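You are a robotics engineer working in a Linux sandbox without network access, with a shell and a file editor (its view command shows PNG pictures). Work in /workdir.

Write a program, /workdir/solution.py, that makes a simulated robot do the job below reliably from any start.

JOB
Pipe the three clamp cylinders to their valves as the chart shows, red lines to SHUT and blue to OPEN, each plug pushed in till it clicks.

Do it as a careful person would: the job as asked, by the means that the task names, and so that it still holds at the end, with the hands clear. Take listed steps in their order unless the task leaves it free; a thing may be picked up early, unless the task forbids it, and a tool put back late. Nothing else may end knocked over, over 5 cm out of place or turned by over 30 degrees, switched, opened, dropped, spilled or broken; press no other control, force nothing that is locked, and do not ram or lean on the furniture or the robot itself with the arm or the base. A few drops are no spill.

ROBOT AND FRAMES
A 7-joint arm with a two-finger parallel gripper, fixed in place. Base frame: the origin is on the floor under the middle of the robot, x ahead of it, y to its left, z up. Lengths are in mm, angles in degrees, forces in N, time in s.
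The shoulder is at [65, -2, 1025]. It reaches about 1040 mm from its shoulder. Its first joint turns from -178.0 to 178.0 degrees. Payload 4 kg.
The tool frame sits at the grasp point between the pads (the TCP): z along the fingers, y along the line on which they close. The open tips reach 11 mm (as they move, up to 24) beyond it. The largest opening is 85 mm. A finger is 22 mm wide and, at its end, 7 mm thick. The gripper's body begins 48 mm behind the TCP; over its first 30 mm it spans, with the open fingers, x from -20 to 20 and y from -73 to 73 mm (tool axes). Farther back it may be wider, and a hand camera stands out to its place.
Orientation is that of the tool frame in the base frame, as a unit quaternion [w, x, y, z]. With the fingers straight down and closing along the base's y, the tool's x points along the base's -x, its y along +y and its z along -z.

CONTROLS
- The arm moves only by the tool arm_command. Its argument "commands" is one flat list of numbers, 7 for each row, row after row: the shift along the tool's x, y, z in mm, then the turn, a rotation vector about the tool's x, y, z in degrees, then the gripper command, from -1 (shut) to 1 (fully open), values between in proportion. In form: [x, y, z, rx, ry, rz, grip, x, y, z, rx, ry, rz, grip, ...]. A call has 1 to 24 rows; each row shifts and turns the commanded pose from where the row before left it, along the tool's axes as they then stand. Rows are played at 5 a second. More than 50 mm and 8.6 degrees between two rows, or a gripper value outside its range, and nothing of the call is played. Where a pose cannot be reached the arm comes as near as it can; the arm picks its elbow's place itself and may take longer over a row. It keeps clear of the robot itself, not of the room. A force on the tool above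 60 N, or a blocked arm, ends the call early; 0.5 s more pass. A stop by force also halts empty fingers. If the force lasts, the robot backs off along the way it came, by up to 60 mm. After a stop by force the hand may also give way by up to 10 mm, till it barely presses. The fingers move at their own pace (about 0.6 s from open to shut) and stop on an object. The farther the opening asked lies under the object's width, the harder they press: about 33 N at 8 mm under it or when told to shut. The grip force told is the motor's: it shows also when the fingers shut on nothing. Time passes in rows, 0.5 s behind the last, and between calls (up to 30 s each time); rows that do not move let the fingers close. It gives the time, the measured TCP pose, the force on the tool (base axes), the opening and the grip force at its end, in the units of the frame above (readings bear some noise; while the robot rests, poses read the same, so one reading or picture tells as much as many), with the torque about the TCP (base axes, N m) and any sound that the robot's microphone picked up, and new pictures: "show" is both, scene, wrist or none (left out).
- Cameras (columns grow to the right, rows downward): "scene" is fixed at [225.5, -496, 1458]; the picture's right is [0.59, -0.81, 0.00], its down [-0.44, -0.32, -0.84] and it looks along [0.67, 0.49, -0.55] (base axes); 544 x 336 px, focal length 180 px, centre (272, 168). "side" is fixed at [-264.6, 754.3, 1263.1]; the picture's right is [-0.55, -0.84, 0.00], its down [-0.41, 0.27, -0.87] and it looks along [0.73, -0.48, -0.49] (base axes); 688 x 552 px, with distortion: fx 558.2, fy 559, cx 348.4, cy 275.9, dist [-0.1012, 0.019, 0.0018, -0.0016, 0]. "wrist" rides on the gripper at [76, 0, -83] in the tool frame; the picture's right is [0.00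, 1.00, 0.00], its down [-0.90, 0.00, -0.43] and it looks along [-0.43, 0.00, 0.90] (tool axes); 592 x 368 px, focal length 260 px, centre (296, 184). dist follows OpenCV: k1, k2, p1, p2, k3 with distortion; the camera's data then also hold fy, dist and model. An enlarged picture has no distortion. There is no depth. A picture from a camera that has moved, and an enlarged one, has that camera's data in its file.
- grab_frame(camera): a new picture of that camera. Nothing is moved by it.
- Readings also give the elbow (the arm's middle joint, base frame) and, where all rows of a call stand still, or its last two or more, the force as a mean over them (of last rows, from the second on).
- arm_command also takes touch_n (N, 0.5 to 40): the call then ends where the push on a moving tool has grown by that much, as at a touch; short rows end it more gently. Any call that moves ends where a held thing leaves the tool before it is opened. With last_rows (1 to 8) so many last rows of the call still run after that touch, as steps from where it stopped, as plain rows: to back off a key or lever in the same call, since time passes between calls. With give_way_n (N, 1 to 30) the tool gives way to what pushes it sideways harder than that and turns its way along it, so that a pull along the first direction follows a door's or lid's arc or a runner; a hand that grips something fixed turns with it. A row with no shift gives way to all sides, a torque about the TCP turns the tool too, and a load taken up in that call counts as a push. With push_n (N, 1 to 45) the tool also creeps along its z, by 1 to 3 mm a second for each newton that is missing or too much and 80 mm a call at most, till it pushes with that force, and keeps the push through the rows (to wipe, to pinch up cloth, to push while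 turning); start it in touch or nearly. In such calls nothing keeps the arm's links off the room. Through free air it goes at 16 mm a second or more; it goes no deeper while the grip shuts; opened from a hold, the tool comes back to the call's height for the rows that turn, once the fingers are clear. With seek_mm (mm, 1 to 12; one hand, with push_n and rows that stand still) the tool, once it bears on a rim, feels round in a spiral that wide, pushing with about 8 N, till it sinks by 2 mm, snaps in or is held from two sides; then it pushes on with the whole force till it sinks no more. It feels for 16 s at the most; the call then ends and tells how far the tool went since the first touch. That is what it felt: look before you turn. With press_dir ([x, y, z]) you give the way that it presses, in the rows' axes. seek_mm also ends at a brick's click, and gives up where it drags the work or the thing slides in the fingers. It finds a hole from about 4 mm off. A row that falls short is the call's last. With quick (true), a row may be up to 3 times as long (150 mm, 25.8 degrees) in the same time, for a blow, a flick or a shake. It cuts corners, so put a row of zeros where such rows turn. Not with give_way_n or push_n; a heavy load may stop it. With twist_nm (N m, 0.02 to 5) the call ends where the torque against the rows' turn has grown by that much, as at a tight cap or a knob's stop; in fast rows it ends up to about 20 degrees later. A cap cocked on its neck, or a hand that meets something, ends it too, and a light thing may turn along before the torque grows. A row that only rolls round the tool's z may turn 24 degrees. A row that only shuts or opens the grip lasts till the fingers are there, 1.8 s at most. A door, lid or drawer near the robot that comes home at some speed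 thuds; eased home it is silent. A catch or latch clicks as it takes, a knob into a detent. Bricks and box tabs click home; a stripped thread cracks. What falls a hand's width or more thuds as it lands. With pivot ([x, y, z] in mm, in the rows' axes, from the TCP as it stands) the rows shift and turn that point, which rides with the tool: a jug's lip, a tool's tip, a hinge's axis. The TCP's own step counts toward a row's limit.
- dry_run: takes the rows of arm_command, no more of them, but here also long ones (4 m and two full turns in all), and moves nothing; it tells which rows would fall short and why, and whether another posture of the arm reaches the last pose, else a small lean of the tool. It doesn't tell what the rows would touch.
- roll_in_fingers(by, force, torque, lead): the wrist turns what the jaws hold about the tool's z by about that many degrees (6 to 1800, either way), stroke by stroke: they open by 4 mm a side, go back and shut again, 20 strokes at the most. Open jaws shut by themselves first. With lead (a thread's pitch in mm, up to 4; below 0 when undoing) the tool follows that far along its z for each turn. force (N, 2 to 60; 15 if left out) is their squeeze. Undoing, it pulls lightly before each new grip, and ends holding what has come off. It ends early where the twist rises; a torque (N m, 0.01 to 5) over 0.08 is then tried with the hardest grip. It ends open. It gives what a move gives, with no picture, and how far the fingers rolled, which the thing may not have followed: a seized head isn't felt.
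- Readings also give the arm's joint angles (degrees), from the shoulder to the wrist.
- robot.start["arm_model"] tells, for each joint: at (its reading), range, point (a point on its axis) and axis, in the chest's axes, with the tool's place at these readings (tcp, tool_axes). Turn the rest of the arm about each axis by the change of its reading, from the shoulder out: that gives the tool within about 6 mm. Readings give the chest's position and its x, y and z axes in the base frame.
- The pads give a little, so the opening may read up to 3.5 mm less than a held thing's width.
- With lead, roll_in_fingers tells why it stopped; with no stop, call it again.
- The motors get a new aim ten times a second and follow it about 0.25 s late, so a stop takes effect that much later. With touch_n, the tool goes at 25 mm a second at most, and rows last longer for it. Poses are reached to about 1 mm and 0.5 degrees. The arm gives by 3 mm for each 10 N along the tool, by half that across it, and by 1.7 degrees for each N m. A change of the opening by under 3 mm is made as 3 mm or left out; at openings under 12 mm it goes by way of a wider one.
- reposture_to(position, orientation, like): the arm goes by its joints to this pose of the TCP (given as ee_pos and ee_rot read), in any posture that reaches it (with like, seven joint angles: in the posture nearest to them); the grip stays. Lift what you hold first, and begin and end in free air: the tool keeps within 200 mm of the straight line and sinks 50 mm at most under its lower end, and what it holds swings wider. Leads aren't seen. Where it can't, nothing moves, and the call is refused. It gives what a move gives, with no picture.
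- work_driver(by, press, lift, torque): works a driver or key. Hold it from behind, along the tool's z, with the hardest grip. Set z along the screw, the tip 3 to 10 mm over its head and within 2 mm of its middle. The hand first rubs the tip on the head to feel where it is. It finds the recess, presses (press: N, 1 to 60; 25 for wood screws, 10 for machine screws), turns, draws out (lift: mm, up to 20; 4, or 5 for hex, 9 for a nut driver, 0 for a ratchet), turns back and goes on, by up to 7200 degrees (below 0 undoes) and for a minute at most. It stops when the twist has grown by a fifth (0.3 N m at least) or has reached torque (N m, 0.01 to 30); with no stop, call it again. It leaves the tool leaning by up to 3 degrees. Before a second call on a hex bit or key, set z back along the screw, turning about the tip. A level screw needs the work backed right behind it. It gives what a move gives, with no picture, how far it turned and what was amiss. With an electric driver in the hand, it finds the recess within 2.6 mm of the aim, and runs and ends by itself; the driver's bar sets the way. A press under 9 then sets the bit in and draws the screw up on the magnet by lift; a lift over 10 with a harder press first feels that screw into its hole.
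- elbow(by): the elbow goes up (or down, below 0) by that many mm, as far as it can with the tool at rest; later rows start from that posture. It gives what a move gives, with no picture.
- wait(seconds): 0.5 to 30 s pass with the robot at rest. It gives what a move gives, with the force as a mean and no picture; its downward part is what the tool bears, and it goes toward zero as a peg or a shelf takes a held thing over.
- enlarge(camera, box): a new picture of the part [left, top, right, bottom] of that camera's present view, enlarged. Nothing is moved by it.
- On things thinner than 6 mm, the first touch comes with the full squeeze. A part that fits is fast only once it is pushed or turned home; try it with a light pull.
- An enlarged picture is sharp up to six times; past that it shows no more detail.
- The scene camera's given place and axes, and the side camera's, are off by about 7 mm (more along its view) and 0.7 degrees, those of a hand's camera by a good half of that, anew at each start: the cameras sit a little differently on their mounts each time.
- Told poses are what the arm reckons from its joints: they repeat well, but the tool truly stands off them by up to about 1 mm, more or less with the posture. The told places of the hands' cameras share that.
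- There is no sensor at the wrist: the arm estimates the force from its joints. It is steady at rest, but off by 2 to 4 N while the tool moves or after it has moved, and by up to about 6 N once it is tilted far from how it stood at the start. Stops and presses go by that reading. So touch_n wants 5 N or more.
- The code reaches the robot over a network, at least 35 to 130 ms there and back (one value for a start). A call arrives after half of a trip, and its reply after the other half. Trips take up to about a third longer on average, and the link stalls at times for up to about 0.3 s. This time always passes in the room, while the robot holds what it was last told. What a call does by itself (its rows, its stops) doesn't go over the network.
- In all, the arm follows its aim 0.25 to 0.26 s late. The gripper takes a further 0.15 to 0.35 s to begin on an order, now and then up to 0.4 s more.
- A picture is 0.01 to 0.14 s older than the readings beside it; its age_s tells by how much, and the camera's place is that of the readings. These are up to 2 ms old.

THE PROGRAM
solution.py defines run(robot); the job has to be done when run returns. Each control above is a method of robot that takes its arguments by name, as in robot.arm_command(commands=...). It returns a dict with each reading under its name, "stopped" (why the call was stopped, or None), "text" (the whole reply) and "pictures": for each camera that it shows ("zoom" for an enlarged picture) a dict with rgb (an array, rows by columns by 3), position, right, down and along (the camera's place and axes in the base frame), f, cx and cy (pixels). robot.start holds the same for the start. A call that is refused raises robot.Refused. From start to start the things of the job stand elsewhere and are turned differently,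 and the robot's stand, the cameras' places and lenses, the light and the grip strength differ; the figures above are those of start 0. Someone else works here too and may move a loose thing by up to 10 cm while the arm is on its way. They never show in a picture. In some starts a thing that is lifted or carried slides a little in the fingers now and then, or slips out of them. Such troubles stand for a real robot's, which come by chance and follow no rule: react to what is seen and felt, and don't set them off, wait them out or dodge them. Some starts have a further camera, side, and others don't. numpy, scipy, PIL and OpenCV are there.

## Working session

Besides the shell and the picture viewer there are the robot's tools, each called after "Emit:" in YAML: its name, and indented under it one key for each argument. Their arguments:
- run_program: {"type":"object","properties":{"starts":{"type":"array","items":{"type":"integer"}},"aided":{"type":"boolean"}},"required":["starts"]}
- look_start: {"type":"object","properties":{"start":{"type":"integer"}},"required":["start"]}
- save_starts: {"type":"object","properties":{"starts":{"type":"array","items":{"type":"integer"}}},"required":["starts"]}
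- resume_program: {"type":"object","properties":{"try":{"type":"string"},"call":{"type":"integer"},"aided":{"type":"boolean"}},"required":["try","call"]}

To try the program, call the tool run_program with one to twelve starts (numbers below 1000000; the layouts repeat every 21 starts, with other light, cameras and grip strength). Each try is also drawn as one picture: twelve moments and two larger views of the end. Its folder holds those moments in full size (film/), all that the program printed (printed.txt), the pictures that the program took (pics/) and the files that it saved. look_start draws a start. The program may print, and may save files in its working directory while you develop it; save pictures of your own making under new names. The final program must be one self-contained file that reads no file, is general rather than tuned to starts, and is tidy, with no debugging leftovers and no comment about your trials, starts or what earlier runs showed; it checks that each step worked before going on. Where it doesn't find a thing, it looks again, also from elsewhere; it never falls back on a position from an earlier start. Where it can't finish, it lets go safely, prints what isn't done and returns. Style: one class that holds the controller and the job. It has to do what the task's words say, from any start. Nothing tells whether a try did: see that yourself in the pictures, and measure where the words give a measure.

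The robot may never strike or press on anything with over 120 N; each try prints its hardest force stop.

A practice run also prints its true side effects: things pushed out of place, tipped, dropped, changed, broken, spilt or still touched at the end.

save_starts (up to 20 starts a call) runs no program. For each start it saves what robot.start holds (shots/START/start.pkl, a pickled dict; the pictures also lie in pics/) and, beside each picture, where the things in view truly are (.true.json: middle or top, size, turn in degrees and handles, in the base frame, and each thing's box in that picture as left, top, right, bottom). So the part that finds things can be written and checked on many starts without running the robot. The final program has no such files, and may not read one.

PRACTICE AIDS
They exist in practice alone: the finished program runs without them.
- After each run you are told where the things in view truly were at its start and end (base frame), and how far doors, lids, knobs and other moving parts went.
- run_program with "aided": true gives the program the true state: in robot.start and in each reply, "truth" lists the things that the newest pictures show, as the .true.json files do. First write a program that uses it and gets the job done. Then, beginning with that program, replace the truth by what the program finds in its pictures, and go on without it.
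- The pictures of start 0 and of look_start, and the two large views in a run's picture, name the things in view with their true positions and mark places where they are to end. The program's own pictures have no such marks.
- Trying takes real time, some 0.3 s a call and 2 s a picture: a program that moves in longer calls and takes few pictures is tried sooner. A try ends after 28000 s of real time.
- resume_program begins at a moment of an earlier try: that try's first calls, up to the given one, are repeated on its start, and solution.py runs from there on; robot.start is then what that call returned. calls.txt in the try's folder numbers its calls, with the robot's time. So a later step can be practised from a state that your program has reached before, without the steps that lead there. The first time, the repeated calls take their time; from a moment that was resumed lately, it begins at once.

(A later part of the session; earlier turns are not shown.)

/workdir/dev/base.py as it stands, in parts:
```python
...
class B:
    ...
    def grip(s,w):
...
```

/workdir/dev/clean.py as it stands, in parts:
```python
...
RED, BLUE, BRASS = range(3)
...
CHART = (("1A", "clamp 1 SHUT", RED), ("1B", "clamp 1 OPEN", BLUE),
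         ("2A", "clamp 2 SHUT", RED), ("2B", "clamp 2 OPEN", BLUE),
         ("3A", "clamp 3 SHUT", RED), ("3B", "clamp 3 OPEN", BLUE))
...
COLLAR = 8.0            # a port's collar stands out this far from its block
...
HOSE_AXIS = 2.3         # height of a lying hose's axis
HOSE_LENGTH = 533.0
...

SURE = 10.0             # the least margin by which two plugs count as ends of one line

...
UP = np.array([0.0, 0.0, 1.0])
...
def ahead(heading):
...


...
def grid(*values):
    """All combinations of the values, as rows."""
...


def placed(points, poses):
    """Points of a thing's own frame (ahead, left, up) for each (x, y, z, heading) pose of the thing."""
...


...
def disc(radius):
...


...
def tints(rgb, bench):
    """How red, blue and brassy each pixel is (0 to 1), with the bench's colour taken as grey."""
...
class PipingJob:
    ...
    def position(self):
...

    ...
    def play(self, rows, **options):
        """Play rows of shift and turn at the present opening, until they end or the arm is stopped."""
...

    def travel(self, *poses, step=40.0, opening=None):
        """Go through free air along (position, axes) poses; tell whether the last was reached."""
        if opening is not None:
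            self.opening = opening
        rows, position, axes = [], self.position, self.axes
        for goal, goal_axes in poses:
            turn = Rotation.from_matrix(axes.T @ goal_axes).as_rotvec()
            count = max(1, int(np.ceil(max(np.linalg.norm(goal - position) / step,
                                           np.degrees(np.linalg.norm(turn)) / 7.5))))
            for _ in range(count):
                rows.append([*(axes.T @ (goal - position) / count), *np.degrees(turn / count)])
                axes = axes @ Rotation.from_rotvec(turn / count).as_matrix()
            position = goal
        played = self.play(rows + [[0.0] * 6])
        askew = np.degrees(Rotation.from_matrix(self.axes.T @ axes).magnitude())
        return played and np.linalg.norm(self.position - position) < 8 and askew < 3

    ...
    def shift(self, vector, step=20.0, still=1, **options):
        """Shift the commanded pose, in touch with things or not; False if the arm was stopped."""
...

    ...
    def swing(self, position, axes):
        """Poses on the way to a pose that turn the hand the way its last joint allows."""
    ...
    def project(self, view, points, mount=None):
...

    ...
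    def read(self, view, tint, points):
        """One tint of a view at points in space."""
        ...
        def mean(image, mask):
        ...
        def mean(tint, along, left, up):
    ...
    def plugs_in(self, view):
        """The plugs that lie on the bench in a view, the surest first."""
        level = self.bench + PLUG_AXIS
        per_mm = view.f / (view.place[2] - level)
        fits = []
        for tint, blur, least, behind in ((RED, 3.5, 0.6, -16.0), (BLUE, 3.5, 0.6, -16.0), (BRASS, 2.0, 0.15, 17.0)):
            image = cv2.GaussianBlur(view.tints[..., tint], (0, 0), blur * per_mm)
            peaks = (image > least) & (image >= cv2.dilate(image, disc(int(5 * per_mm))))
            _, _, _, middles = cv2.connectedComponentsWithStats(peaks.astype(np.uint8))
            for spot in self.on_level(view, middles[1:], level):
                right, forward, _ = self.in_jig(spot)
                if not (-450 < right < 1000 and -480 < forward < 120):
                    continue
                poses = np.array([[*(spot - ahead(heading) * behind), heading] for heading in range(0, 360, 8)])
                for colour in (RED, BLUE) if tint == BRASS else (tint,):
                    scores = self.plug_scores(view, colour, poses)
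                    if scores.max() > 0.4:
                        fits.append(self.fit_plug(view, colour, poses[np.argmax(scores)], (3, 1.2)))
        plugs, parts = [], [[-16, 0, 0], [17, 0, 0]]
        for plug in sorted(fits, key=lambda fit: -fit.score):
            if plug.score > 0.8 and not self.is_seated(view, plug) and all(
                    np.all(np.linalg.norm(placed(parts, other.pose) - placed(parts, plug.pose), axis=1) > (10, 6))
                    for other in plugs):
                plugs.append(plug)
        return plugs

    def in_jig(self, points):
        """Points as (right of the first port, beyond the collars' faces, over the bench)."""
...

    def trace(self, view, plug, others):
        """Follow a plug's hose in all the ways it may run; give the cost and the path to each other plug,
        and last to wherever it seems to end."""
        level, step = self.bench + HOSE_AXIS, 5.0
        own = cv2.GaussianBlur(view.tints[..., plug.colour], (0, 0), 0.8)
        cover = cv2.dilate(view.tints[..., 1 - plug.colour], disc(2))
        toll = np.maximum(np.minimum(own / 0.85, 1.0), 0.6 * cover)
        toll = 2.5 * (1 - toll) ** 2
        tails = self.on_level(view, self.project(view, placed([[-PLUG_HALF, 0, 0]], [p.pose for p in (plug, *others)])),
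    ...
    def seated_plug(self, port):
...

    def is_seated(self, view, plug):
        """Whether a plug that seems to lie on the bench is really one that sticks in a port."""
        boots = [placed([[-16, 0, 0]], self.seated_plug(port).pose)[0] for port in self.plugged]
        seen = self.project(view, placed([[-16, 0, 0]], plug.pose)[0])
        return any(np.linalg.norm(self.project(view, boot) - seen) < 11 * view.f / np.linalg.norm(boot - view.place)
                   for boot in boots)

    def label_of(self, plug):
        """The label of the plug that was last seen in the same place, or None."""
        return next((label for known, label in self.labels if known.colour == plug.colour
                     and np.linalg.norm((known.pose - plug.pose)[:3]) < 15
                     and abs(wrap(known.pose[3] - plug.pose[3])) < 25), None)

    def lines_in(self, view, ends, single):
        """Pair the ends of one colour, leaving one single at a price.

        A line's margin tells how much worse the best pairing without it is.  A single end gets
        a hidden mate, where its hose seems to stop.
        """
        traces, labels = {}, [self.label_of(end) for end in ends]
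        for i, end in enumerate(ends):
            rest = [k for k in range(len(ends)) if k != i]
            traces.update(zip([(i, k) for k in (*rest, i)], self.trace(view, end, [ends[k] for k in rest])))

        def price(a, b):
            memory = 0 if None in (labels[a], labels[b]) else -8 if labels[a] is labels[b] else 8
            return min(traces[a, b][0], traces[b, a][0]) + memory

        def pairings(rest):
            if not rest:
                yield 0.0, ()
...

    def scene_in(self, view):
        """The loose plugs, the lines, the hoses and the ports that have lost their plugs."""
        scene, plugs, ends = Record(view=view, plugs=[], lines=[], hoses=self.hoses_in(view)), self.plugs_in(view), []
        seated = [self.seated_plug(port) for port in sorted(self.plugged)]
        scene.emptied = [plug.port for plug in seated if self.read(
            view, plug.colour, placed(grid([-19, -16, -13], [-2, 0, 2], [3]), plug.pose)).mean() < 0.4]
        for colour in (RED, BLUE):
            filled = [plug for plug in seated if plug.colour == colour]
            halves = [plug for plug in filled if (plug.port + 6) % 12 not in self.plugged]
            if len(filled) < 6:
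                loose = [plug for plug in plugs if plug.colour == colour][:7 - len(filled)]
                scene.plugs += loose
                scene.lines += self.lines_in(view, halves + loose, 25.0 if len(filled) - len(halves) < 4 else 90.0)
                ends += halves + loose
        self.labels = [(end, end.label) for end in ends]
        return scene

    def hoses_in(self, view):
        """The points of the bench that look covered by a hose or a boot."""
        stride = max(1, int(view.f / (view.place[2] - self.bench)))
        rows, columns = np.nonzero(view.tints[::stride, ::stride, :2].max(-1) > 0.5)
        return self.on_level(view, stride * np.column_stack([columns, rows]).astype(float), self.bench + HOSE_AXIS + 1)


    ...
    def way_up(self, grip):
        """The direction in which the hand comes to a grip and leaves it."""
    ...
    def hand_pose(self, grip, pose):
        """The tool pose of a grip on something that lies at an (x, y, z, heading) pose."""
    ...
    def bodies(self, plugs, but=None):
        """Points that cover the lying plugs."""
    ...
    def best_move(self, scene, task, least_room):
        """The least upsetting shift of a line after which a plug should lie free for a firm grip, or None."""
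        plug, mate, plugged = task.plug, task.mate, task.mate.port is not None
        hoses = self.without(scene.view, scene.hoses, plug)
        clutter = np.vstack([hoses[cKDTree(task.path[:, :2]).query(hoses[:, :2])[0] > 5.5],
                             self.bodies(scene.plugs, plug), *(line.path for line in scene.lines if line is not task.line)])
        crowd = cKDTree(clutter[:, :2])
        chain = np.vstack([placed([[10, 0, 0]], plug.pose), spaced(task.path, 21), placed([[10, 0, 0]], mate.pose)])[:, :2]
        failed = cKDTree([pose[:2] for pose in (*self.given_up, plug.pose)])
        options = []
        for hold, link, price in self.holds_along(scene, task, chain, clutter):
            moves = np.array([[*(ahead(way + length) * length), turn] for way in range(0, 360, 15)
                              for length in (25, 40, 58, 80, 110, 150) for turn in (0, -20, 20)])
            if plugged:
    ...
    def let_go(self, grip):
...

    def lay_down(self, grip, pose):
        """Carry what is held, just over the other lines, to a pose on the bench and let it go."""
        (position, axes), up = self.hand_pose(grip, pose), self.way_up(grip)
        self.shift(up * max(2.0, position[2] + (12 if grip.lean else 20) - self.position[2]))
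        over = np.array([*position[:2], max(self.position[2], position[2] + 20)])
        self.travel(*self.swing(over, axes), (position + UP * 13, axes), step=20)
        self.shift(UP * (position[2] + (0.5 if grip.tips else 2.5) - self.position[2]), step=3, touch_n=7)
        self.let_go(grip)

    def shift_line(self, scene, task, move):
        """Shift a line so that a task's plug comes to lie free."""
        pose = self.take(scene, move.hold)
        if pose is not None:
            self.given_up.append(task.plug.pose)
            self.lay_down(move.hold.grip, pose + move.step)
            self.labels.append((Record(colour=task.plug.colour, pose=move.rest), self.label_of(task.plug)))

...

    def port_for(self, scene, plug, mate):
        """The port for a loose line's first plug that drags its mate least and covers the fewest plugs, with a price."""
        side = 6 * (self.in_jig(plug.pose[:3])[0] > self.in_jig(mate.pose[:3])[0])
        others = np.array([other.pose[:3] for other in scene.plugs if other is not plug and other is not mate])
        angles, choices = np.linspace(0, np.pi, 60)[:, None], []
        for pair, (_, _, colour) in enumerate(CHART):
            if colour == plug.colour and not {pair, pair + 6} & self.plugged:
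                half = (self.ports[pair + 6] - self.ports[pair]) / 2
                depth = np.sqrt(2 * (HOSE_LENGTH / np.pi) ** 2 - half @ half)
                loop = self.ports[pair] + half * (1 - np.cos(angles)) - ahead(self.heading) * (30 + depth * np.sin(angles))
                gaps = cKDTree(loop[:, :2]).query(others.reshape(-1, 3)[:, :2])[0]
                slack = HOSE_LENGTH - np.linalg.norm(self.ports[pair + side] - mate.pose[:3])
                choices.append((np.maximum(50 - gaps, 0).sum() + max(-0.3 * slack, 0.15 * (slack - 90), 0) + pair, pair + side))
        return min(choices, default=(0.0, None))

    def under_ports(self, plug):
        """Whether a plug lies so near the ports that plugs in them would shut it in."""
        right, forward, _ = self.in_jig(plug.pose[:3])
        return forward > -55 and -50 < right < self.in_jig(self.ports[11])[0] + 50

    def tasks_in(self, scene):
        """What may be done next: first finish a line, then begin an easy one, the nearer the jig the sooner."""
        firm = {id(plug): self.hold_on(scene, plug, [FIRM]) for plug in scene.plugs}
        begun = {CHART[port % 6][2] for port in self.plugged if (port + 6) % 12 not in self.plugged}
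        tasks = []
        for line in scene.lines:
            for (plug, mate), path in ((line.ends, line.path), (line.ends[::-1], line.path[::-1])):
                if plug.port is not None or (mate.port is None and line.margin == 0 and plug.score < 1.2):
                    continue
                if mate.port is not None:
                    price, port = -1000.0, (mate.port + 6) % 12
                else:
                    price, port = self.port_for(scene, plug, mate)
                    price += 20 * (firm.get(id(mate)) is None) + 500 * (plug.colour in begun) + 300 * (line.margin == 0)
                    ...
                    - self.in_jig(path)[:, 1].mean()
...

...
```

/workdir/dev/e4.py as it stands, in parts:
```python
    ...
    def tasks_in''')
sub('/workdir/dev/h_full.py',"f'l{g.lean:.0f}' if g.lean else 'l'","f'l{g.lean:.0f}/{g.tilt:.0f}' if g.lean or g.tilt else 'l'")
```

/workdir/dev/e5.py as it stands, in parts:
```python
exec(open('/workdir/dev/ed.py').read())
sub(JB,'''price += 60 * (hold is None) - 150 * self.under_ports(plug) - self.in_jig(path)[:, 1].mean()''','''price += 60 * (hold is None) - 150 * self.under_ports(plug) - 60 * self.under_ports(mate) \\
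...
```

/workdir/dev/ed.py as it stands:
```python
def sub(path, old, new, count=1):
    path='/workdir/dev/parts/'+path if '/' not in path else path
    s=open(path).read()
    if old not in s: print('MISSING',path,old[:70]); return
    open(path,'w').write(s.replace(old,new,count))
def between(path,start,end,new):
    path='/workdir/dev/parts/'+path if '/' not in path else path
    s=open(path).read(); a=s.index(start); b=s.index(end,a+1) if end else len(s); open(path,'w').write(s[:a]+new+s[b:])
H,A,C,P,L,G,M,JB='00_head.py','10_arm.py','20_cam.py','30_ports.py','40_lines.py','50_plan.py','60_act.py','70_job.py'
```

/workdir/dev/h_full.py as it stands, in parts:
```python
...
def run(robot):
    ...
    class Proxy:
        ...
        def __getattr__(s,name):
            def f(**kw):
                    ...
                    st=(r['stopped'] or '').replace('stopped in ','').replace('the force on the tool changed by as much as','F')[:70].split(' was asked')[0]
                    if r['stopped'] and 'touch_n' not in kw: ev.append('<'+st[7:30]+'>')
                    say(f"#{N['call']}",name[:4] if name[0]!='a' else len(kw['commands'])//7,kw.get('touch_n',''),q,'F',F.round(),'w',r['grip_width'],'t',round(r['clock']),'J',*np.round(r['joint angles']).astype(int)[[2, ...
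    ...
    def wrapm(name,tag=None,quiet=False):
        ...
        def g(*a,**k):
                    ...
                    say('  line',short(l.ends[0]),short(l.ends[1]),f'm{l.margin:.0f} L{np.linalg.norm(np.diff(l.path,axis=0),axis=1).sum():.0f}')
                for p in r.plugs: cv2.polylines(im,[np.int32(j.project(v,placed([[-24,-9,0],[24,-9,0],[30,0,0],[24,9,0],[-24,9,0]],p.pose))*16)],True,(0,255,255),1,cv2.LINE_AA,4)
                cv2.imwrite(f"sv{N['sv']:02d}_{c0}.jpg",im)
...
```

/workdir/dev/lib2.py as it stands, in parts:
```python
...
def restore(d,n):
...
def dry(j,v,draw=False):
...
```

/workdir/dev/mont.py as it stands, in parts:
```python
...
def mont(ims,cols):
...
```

```bash
cd /workdir; cat > dev/svs.py <<'EOF'
import sys,glob,cv2,numpy as np
sys.path.insert(0,'/workdir/dev')
from mont import mont
d=sys.argv[1]; ims=[]
for n in sys.argv[2:]:
    f=glob.glob(f'runs/{d}/sv{int(n):02d}_*.jpg')[0]; im=cv2.imread(f)[:340,60:940].copy()
    cv2.putText(im,f.split('/')[-1][:-4],(4,334),0,0.6,(0,255,255),1); ims.append(im)
cv2.imwrite('dev/v.png',mont(ims,2))
EOF
cat > dev/lg.sh <<'EOF'
# lg.sh run from to : condensed log between surveys
awk -v a="$2" -v b="$3" '/^ sv /{n=$2} n>=a && n<=b' runs/$1/log.txt | grep -E "^ sv|> (shift_line|plug_in|inspect)|None|left the|standing_out|limit|blocked|reach$4" | sed -E 's/ +/ /g; s/\[ /[/g; s/stops so far.*//' | cut -c1-175
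EOF
bash dev/lg.sh 022_start8 13 29; python3 dev/svs.py 022_start8 1 13 15 16 17 18 20 27
```

```text
 sv 13 emptied []
 > plug_in task B[59 -85 105]s1.49->1 m19 FIRM@[59 -85 105] (#233)
 < standing_out 1 0.2
 sv 14 emptied []
 > plug_in task R[-146 -122 91]s1.25->4 m15 FIRM@[-146 -122 91] (#254)
 #263 24 [-119.2 -120.9 87. ] F [0. 2. -1.] w 0.0 t 439 J 17 -36 44 96 row 4: the held thing left the tool; the commanded pose is now the mea 
 sv 15 emptied []
 > plug_in task R[-150 -117 88]s1.20->2 m28 FIRM@[-150 -117 88] (#269)
 < standing_out 2 0.3
 sv 16 emptied []
 > shift_line task R[296 -39 -11]s0.00->8 m0 move g(t8 l0 u0 o14)@[270 -123 -28] to [192 -109 -28] rest [261 -49 -57] w15 (#291)
 #302 1 [210.5 -95.5 31.7] F [1. -1. 0.] w 14.4 t 504 J 22 -28 22 4 out of reach, approached as far as the arm can: row 1 (row 1: the arm can't take that pose from this postur
 sv 17 emptied []
 > shift_line task R[298 -23 -28]s0.00->8 m0 move g(t8 l0 u0 o14)@[232 -144 -19] to [124 -125 -19] rest [240 -54 -74] w16 (#307)
 sv 18 emptied [np.int64(6)]
 > inspect 6 (#325)
 < standing_out 6 None
 sv 19 emptied []
 > shift_line task R[250 -51 -47]s1.48->8 m7 move g(t0 l0 u180 o23)@[250 -51 -47] to [272 -41 -47] rest [273 -39 -54] w38 (#337)
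 sv 20 emptied []
 > shift_line task R[273 -40 -45]s1.48->8 m7 move g(t0 l0 u180 o23)@[273 -40 -45] to [280 -120 -45] rest [292 -118 -98] w26 (#352)
 sv 21 emptied []
 > shift_line task R[288 -116 -85]s1.47->8 m7 move g(t0 l0 u0 o23)@[288 -116 -85] to [258 -142 -85] rest [263 -137 -127] w33 (#367)
 sv 22 emptied []
 > shift_line task R[263 -142 -106]s1.36->8 m5 move g(t0 l0 u0 o23)@[263 -142 -106] to [238 -140 -106] rest [241 -135 -138] w35 (#382)
 sv 23 emptied []
 > shift_line task R[239 -141 -111]s1.34->6 m1 move g(t0 l0 u0 o23)@[239 -141 -111] to [215 -138 -111] rest [218 -134 -142] w35 (#397)
 sv 24 emptied []
 > shift_line task R[220 -138 -113]s1.33->6 m1 move g(t0 l0 u0 o23)@[220 -138 -113] to [225 -162 -133] rest [227 -160 -148] w36 (#412)
 sv 25 emptied []
 > shift_line task R[227 -163 -131]s1.35->6 m2 move g(t0 l0 u0 o23)@[227 -163 -131] to [194 -140 -131] rest [198 -136 -154] w32 (#429)
 sv 26 emptied []
 > shift_line task R[207 -140 -123]s1.33->8 m2 move g(t0 l0 u0 o23)@[207 -140 -123] to [183 -138 -123] rest [186 -134 -152] w35 (#445)
 sv 27 emptied []
 > shift_line task R[186 -139 -123]s1.29->6 m1 move g(t0 l0 u0 o23)@[186 -139 -123] to [190 -163 -123] rest [194 -159 -152] w35 (#460)
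 sv 28 emptied []
 < best_move task R[372 -121 -49]s0.00->8 m0 22.0 None
 < best_move task R[369 -123 -48]s0.00->6 m0 22.0 None
 > plug_in task B[594 -169 -87]s1.26->11 m170 FIRM@[594 -169 -87] (#475)
 < standing_out 11 0.5
 sv 29 emptied []
 > shift_line task R[194 -164 -136]s1.36->6 m2 move g(t0 l0 u0 o23)@[194 -164 -136] to [233 -157 -136] rest [234 -156 -143] w29 (#497)
```

View /workdir/dev/v.png

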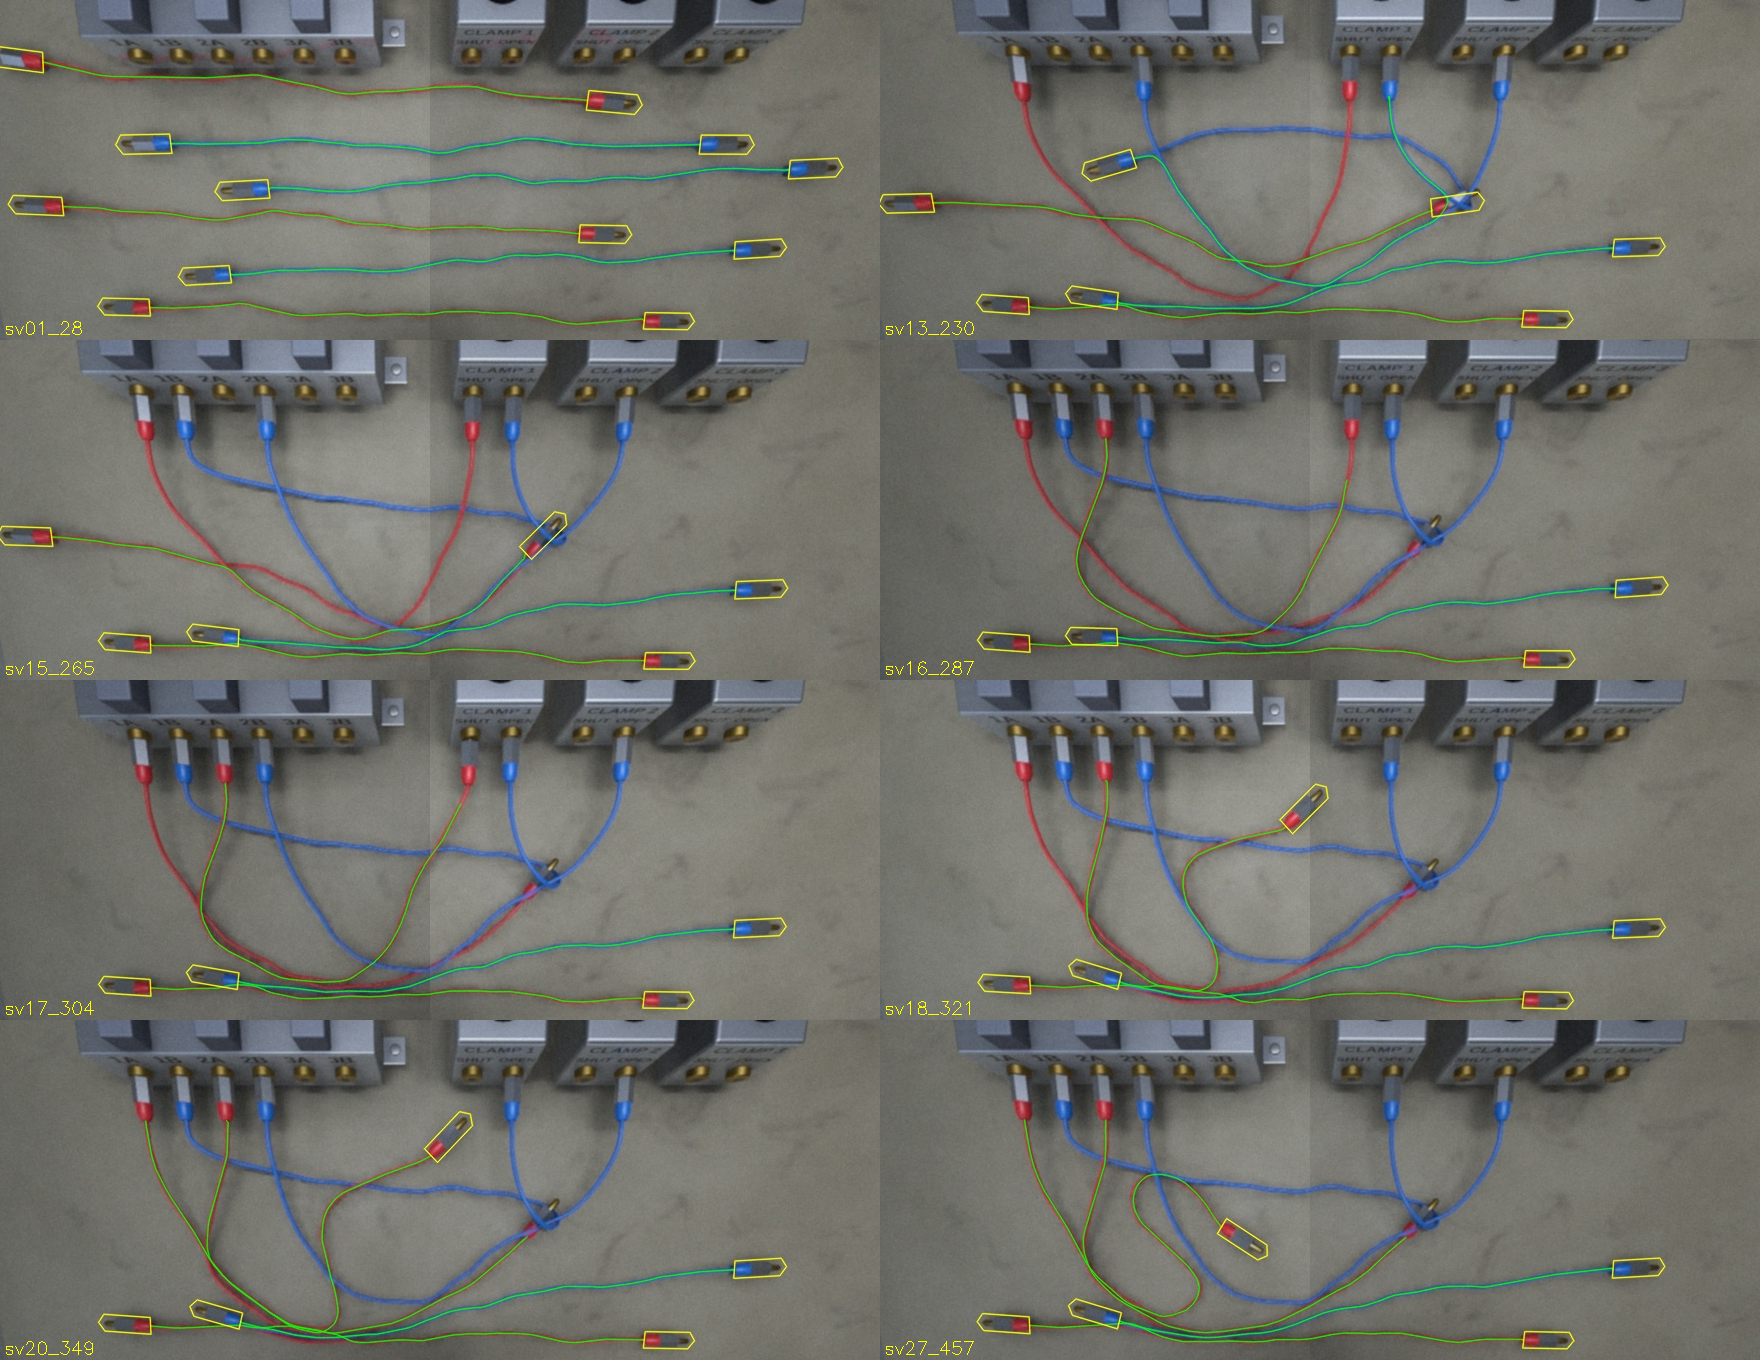

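```bash
cd /workdir; bash dev/lg.sh 022_start8 1 12; python3 dev/svs.py 022_start8 5 6 9 10 11 12; grep -A3 "> carry 7" runs/022_start8/log.txt | head -4
```

```text
 sv 1 emptied []
 > shift_line task R[433 -25 -95]s1.55->8 m56 move g(t0 l21 u0 o20)@[433 -25 -95] to [470 -129 -115] rest [472 -129 -118] w13 (#31)
 sv 2 emptied []
 > plug_in task B[548 -65 -91]s1.33->9 m47 FIRM@[548 -65 -91] (#50)
 #58 24 [523.1 -72.1 72.2] F [2. -1. 1.] w 0.0 t 100 J -4 19 44 -56 row 6: the held thing left the tool; the commanded pose is now the mea 
 sv 3 emptied []
 > plug_in task B[-24 -63 91]s1.28->3 m48 FIRM@[-24 -63 91] (#63)
 < standing_out 3 0.4
 sv 4 emptied []
 > plug_in task B[545 -66 -89]s1.29->9 m44 FIRM@[545 -66 -89] (#87)
 < standing_out 9 0.3
 sv 5 emptied []
 > plug_in task R[471 -125 -80]s1.36->6 m15 FIRM@[471 -125 -80] (#109)
 < standing_out 6 0.2
 sv 6 emptied []
 > shift_line task R[-77 4 77]s1.27->0 m35 move g(t0 l14 u0 o20)@[-77 4 77] to [-99 -6 77] rest [-103 -5 78] w30 (#132)
 < close_look g(t0 l14 u0 o20)@[-77 4 77] None
 sv 7 emptied []
 > shift_line task R[-77 4 78]s1.26->0 m35 move g(t0 l14 u180 o20)@[-77 4 78] to [-100 -6 78] rest [-103 -5 79] w30 (#138)
 < close_look g(t0 l14 u180 o20)@[-77 4 78] None
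 sv 8 emptied []
 > shift_line task R[-77 5 77]s1.27->0 m34 move g(t0 l21 u0 o20)@[-77 5 77] to [-100 -6 77] rest [-103 -5 78] w30 (#144)
 sv 9 emptied []
 > plug_in task R[-99 -4 72]s1.26->0 m32 FIRM@[-99 -4 72] (#160)
 < standing_out 0 0.1
 sv 10 emptied []
 > plug_in task B[641 -88 -88]s1.26->7 m48 FIRM@[641 -88 -88] (#181)
 < standing_out 7 0.3
 sv 11 emptied []
 > shift_line task B[66 -128 102]s1.38->1 m15 move g(t0 l0 u0 o23)@[66 -128 102] to [61 -103 102] rest [58 -96 79] w38 (#202)
 sv 12 emptied []
 > shift_line task B[63 -108 104]s1.44->1 m2 move g(t0 l0 u0 o23)@[63 -108 104] to [59 -84 104] rest [57 -84 103] w32 (#217)
  > carry 7 B[  69 -125   97]s1.25 (#188)
   #189 24  [327.4 -84.   77.8] F [ 0. -0.  0.] w 16.6 t 320 J 14 -32 29 55  
   #190 3  [327.3 -56.   58.9] F [-0. -0. -2.] w 16.6 t 322 J 13 -33 29 53  
  < carry True
```

View /workdir/dev/v.png

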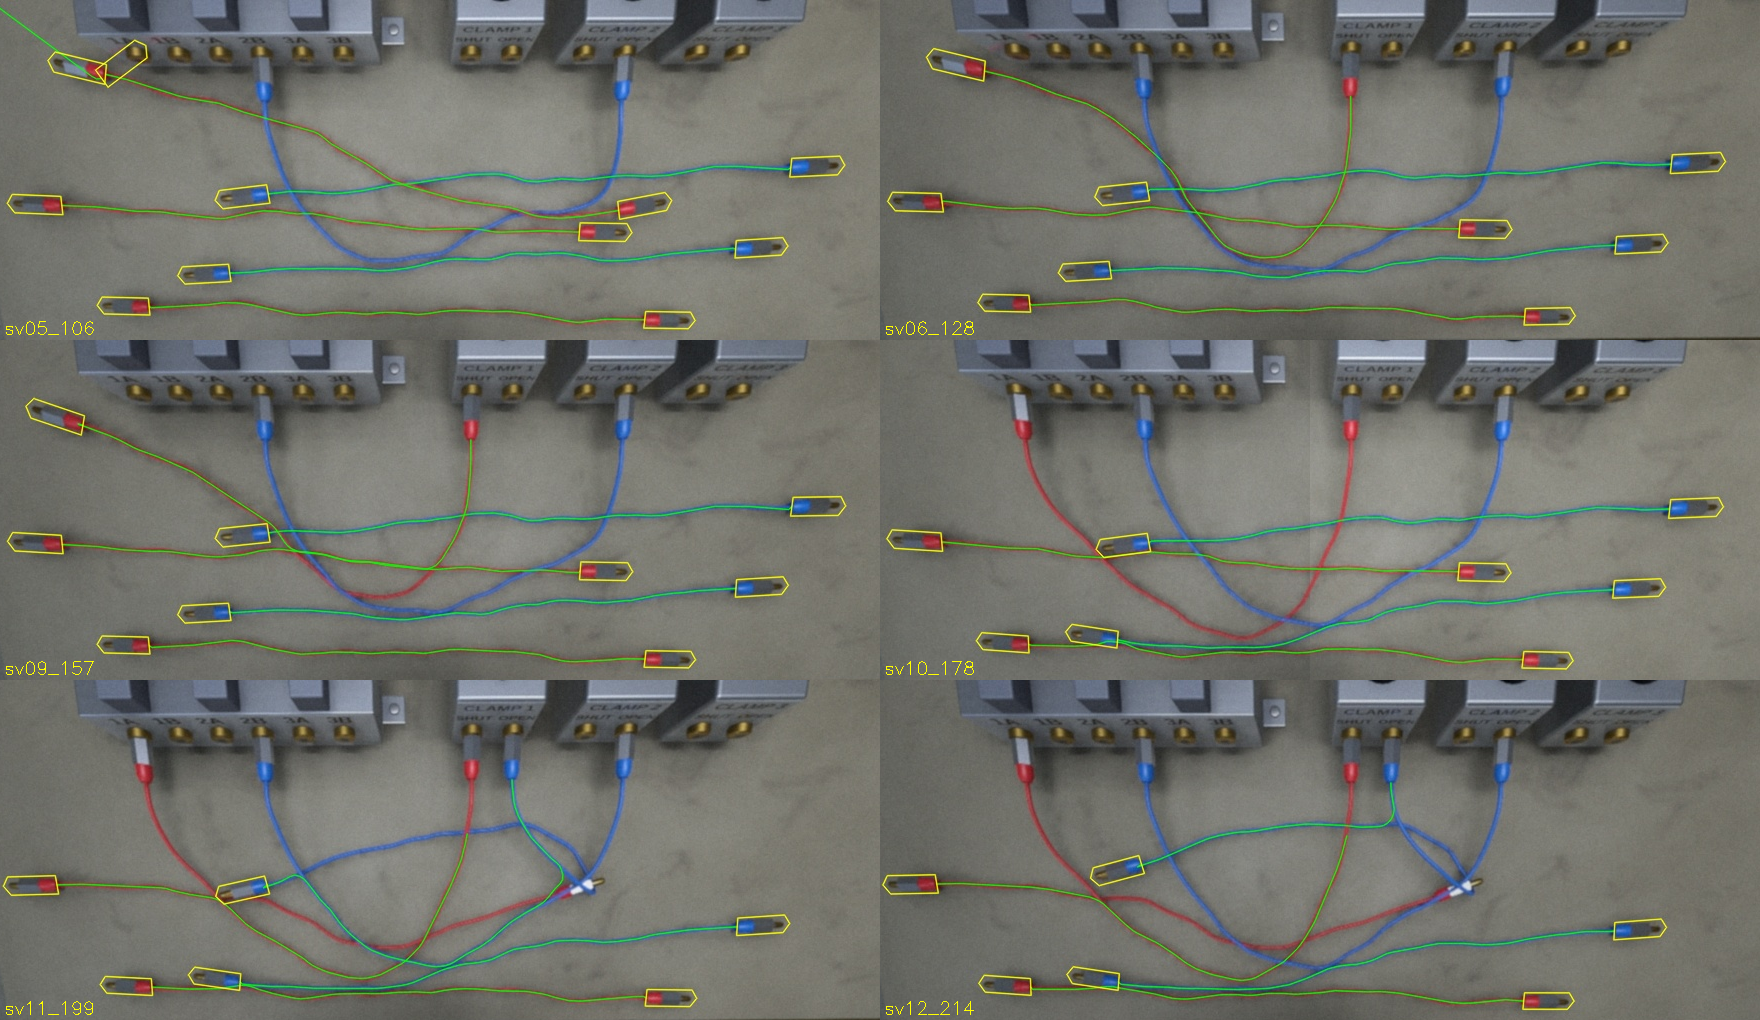

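```bash
cd /workdir; cat > dev/e6.py <<'EOF'
exec(open('/workdir/dev/ed.py').read())
between(L,'    def trace','        tails = ','''    def trace(self, view, plug, others, taken=()):
        """Follow a plug's hose in all the ways it may run, rather not along paths that are taken;
        give the cost and the path to each other plug, and last to wherever it seems to end."""
        level, step = self.bench + HOSE_AXIS, 5.0
        own = np.minimum(cv2.GaussianBlur(view.tints[..., plug.colour], (0, 0), 0.8) / 0.85, 1.0)
        most = cv2.polylines(np.ones_like(own), [np.int32(self.project(view, path) + 0.5) for path in taken],
                             False, 0.65, int(5.5 * view.f / (view.place[2] - level)))
        cover = cv2.dilate(view.tints[..., 1 - plug.colour], disc(2))
        toll = 2.5 * (1 - np.maximum(np.minimum(own, most), 0.6 * cover)) ** 2
''')
between(L,'    def is_seated','    def label_of','''    def is_on_jig(self, view, plug):
        """Whether a plug that seems to lie on the bench is made of a seated plug's boot or of a collar."""
        boot, nose = self.project(view, placed([[-16, 0, 0], [17, 0, 0]], plug.pose))
        parts = [(boot, placed([[-16, 0, 0]], self.seated_plug(port).pose)[0]) for port in self.plugged] \\
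            + [(nose, port + ahead(self.heading) * COLLAR / 2) for port in self.ports]
        return any(np.linalg.norm(self.project(view, part) - seen) < 11 * view.f / np.linalg.norm(part - view.place)
                   for seen, part in parts)

''')
sub(L,'not self.is_seated(view, plug)','not self.is_on_jig(view, plug)')
sub(L,'def lines_in(self, view, ends, single):','def lines_in(self, view, ends, single, taken):')
sub(L,'self.trace(view, end, [ends[k] for k in rest])','self.trace(view, end, [ends[k] for k in rest], taken)')
between(L,'    def scene_in','    def hoses_in','''    def scene_in(self, view):
        """The loose plugs, the open lines, the loops of the piped ones and the ports that have lost their plugs."""
        scene, plugs, ends = Record(view=view, plugs=[], lines=[], hoses=self.hoses_in(view)), self.plugs_in(view), []
        seated = {port: self.seated_plug(port) for port in sorted(self.plugged)}
        scene.emptied = [port for port, plug in seated.items() if self.read(
            view, plug.colour, placed(grid([-19, -16, -13], [-2, 0, 2], [3]), plug.pose)).mean() < 0.4]
        scene.loops = {pair: self.trace(view, seated[pair], [seated[pair + 6]])[0][1]
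                       for pair in range(6) if {pair, pair + 6} <= self.plugged}
        for colour in (RED, BLUE):
            loops = [path for pair, path in scene.loops.items() if CHART[pair][2] == colour]
            halves = [plug for port, plug in seated.items() if plug.colour == colour and port % 6 not in scene.loops]
            if len(loops) < 3:
                loose = [plug for plug in plugs if plug.colour == colour][:7 - 2 * len(loops) - len(halves)]
                scene.plugs += loose
                scene.lines += self.lines_in(view, halves + loose, 25.0 if len(loops) < 2 else 90.0, loops)
                ends += halves + loose
        self.labels = [(end, end.label) for end in ends]
        return scene

''')
sub(G,'''                             self.bodies(scene.plugs, plug), *(line.path for line in scene.lines if line is not task.line)])''',
'''                             self.bodies(scene.plugs, plug), *scene.loops.values(),
                             *(line.path for line in scene.lines if line is not task.line)])''')
between(JB,'    def port_for','    def under_ports','''    def hooking(self, scene, line, plug, port):
        """How far a line that lies under the piped ones would be hooked round them by taking a plug to a port."""
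        spots, widths = self.in_jig(self.ports)[:, 0], [0.0]
        for pair, loop in scene.loops.items():
            inside = [cv2.pointPolygonTest(np.float32(loop[:, :2]), (float(x), float(y)), False) > 0
                      for x, y, _ in (plug.pose[:3], *line.path[::4])]
            if pair < port < pair + 6 and any(inside) and not inside[0]:
                widths.append(40 + abs(spots[port] - spots[pair + 6 * (port > 5)]))
        return max(widths)

    def port_for(self, scene, line, plug, mate):
        """The port for a loose line's first plug that drags, hooks and covers the least, with a price."""
        side = 6 * (self.in_jig(plug.pose[:3])[0] > self.in_jig(mate.pose[:3])[0])
        others = np.array([other.pose[:3] for other in scene.plugs if other is not plug and other is not mate])
        angles, choices = np.linspace(0, np.pi, 60)[:, None], []
        for pair, (_, _, colour) in enumerate(CHART):
            if colour == plug.colour and not {pair, pair + 6} & self.plugged:
                half = (self.ports[pair + 6] - self.ports[pair]) / 2
                depth = np.sqrt(2 * (HOSE_LENGTH / np.pi) ** 2 - half @ half)
                loop = self.ports[pair] + half * (1 - np.cos(angles)) - ahead(self.heading) * (30 + depth * np.sin(angles))
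                gaps = cKDTree(loop[:, :2]).query(others.reshape(-1, 3)[:, :2])[0]
                slack = HOSE_LENGTH - np.linalg.norm(self.ports[pair + side] - mate.pose[:3])
                hooks = self.hooking(scene, line, plug, pair + side) + 0.2 * self.hooking(scene, line, mate, pair + 6 - side)
                skipped = np.ptp([pair, *scene.loops]) - len(scene.loops)
                choices.append((np.maximum(50 - gaps, 0).sum() + max(-0.3 * slack, 0.15 * (slack - 90), 0)
                                + hooks + 12 * skipped, pair + side))
        return min(choices, default=(0.0, None))

''')
sub(JB,'self.port_for(scene, plug, mate)','self.port_for(scene, line, plug, mate)')
sub(A,'def travel(self, *poses, step=40.0, opening=None):','def travel(self, *poses, step=40.0, opening=None, **options):')
sub(A,'played = self.play(rows + [[0.0] * 6])','played = self.play(rows + [[0.0] * 6], **options)')
between(M,'    def lay_down','    def shift_line','''    def lay_down(self, grip, pose):
        """Carry what is held, just over the other lines, to a pose on the bench and let it go, sooner if it snags."""
        (position, axes), up = self.hand_pose(grip, pose), self.way_up(grip)
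        self.shift(up * max(2.0, position[2] + (12 if grip.lean else 20) - self.position[2]))
        over = np.array([*position[:2], max(self.position[2], position[2] + 20)])
        self.travel(*self.swing(over, axes), (position + UP * 13, axes), step=20, touch_n=SNAG)
        self.shift(UP * (position[2] + (0.5 if grip.tips else 2.5) - self.position[2]), step=3, touch_n=7)
        self.let_go(grip)

''')
sub(H,'SURE = 10.0 ','SNAG = 9.0              # a pull that tells that a line is caught\nSURE = 10.0 ')
sub('/workdir/dev/h_full.py',"                for p in r.plugs:","                for q in r.loops.values(): cv2.polylines(im,[np.int32(j.project(v,q)*16)],False,(255,255,255),1,cv2.LINE_AA,4)\n                for p in r.plugs:")
sub('/workdir/dev/h_full.py',"if r['stopped'] and 'touch_n' not in kw:","if r['stopped'] and ('touch_n' not in kw or kw['touch_n']==SNAG or 'left' in st):")
sub('/workdir/dev/h_full.py',"ev.append('<'+st[7:30]+'>')","ev.append('<slip>' if 'left the' in st else '<'+st[-23:]+'>' if kw.get('touch_n') else '<'+st[7:30]+'>')")
EOF
python3 dev/e6.py; cat >> dev/lib2.py <<'EOF'
def draw(j,sc):
    v=sc.view; im=v.rgb[:,:,::-1].copy()
    for q in sc.loops.values(): cv2.polylines(im,[np.int32(j.project(v,q)*16)],False,(255,255,255),1,cv2.LINE_AA,4)
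    for l in sc.lines: cv2.polylines(im,[np.int32(j.project(v,l.path)*16)],False,(0,255,0),1,cv2.LINE_AA,4)
    for p in sc.plugs: cv2.polylines(im,[np.int32(j.project(v,placed([[-24,-9,0],[24,-9,0],[30,0,0],[24,9,0],[-24,9,0]],p.pose))*16)],True,(0,255,255),1,cv2.LINE_AA,4)
    return im[:340,60:940]
def redo(*cases):
    ims=[]
    for d,n in cases:
        j,v=restore('runs/'+d,n); j.given_up=[]; t,sc=dry(j,v); print(d,n,t,[round(l.margin) for l in sc.lines]); ims.append(draw(j,sc))
    cv2.imwrite('dev/v.png',mont(ims,2))
EOF
python3 -c "
exec(open('dev/lib2.py').read())
redo(*[('022_start8',n) for n in (5,10,11,13,16,17)],('017_start2',33),('017_start7',70))"
```

```text
022_start8 5 10 [] m37 ['PLUG [ 471 -125  -80]->10'] 1.5 0.1 [46, 45, 41, 39, 37]
022_start8 10 8 [] m36 ['PLUG [641 -88 -88]->11'] 1.4 0.1 [38, 39, 39, 36]
022_start8 11 6 [] m0 ['MOVE [  29 -219   81] by plug l0 t0 rest [  23 -194   78] w35'] 1.3 0.2 [0, 40, 5, 5]
022_start8 13 7 [] m13 ['PLUG [ 59 -85 105]->1'] 1.4 0.0 [40, 41, 31, 13]
022_start8 16 4 [] m0 ['PLUG [ 595 -168  -86]->11'] 1.1 0.2 [36, 0, 161]
022_start8 17 4 [] m0 ['PLUG [ 596 -168  -88]->11'] 1.1 0.0 [38, 0, 164]
017_start2 33 1 [] m0 ['MOVE [618 -12 -89] by plug l14 t0 rest [620 -70 -97] w27'] 0.9 0.6 [0]
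017_start7 70 1 [] m0 [] 1.0 0.0 [0]
```

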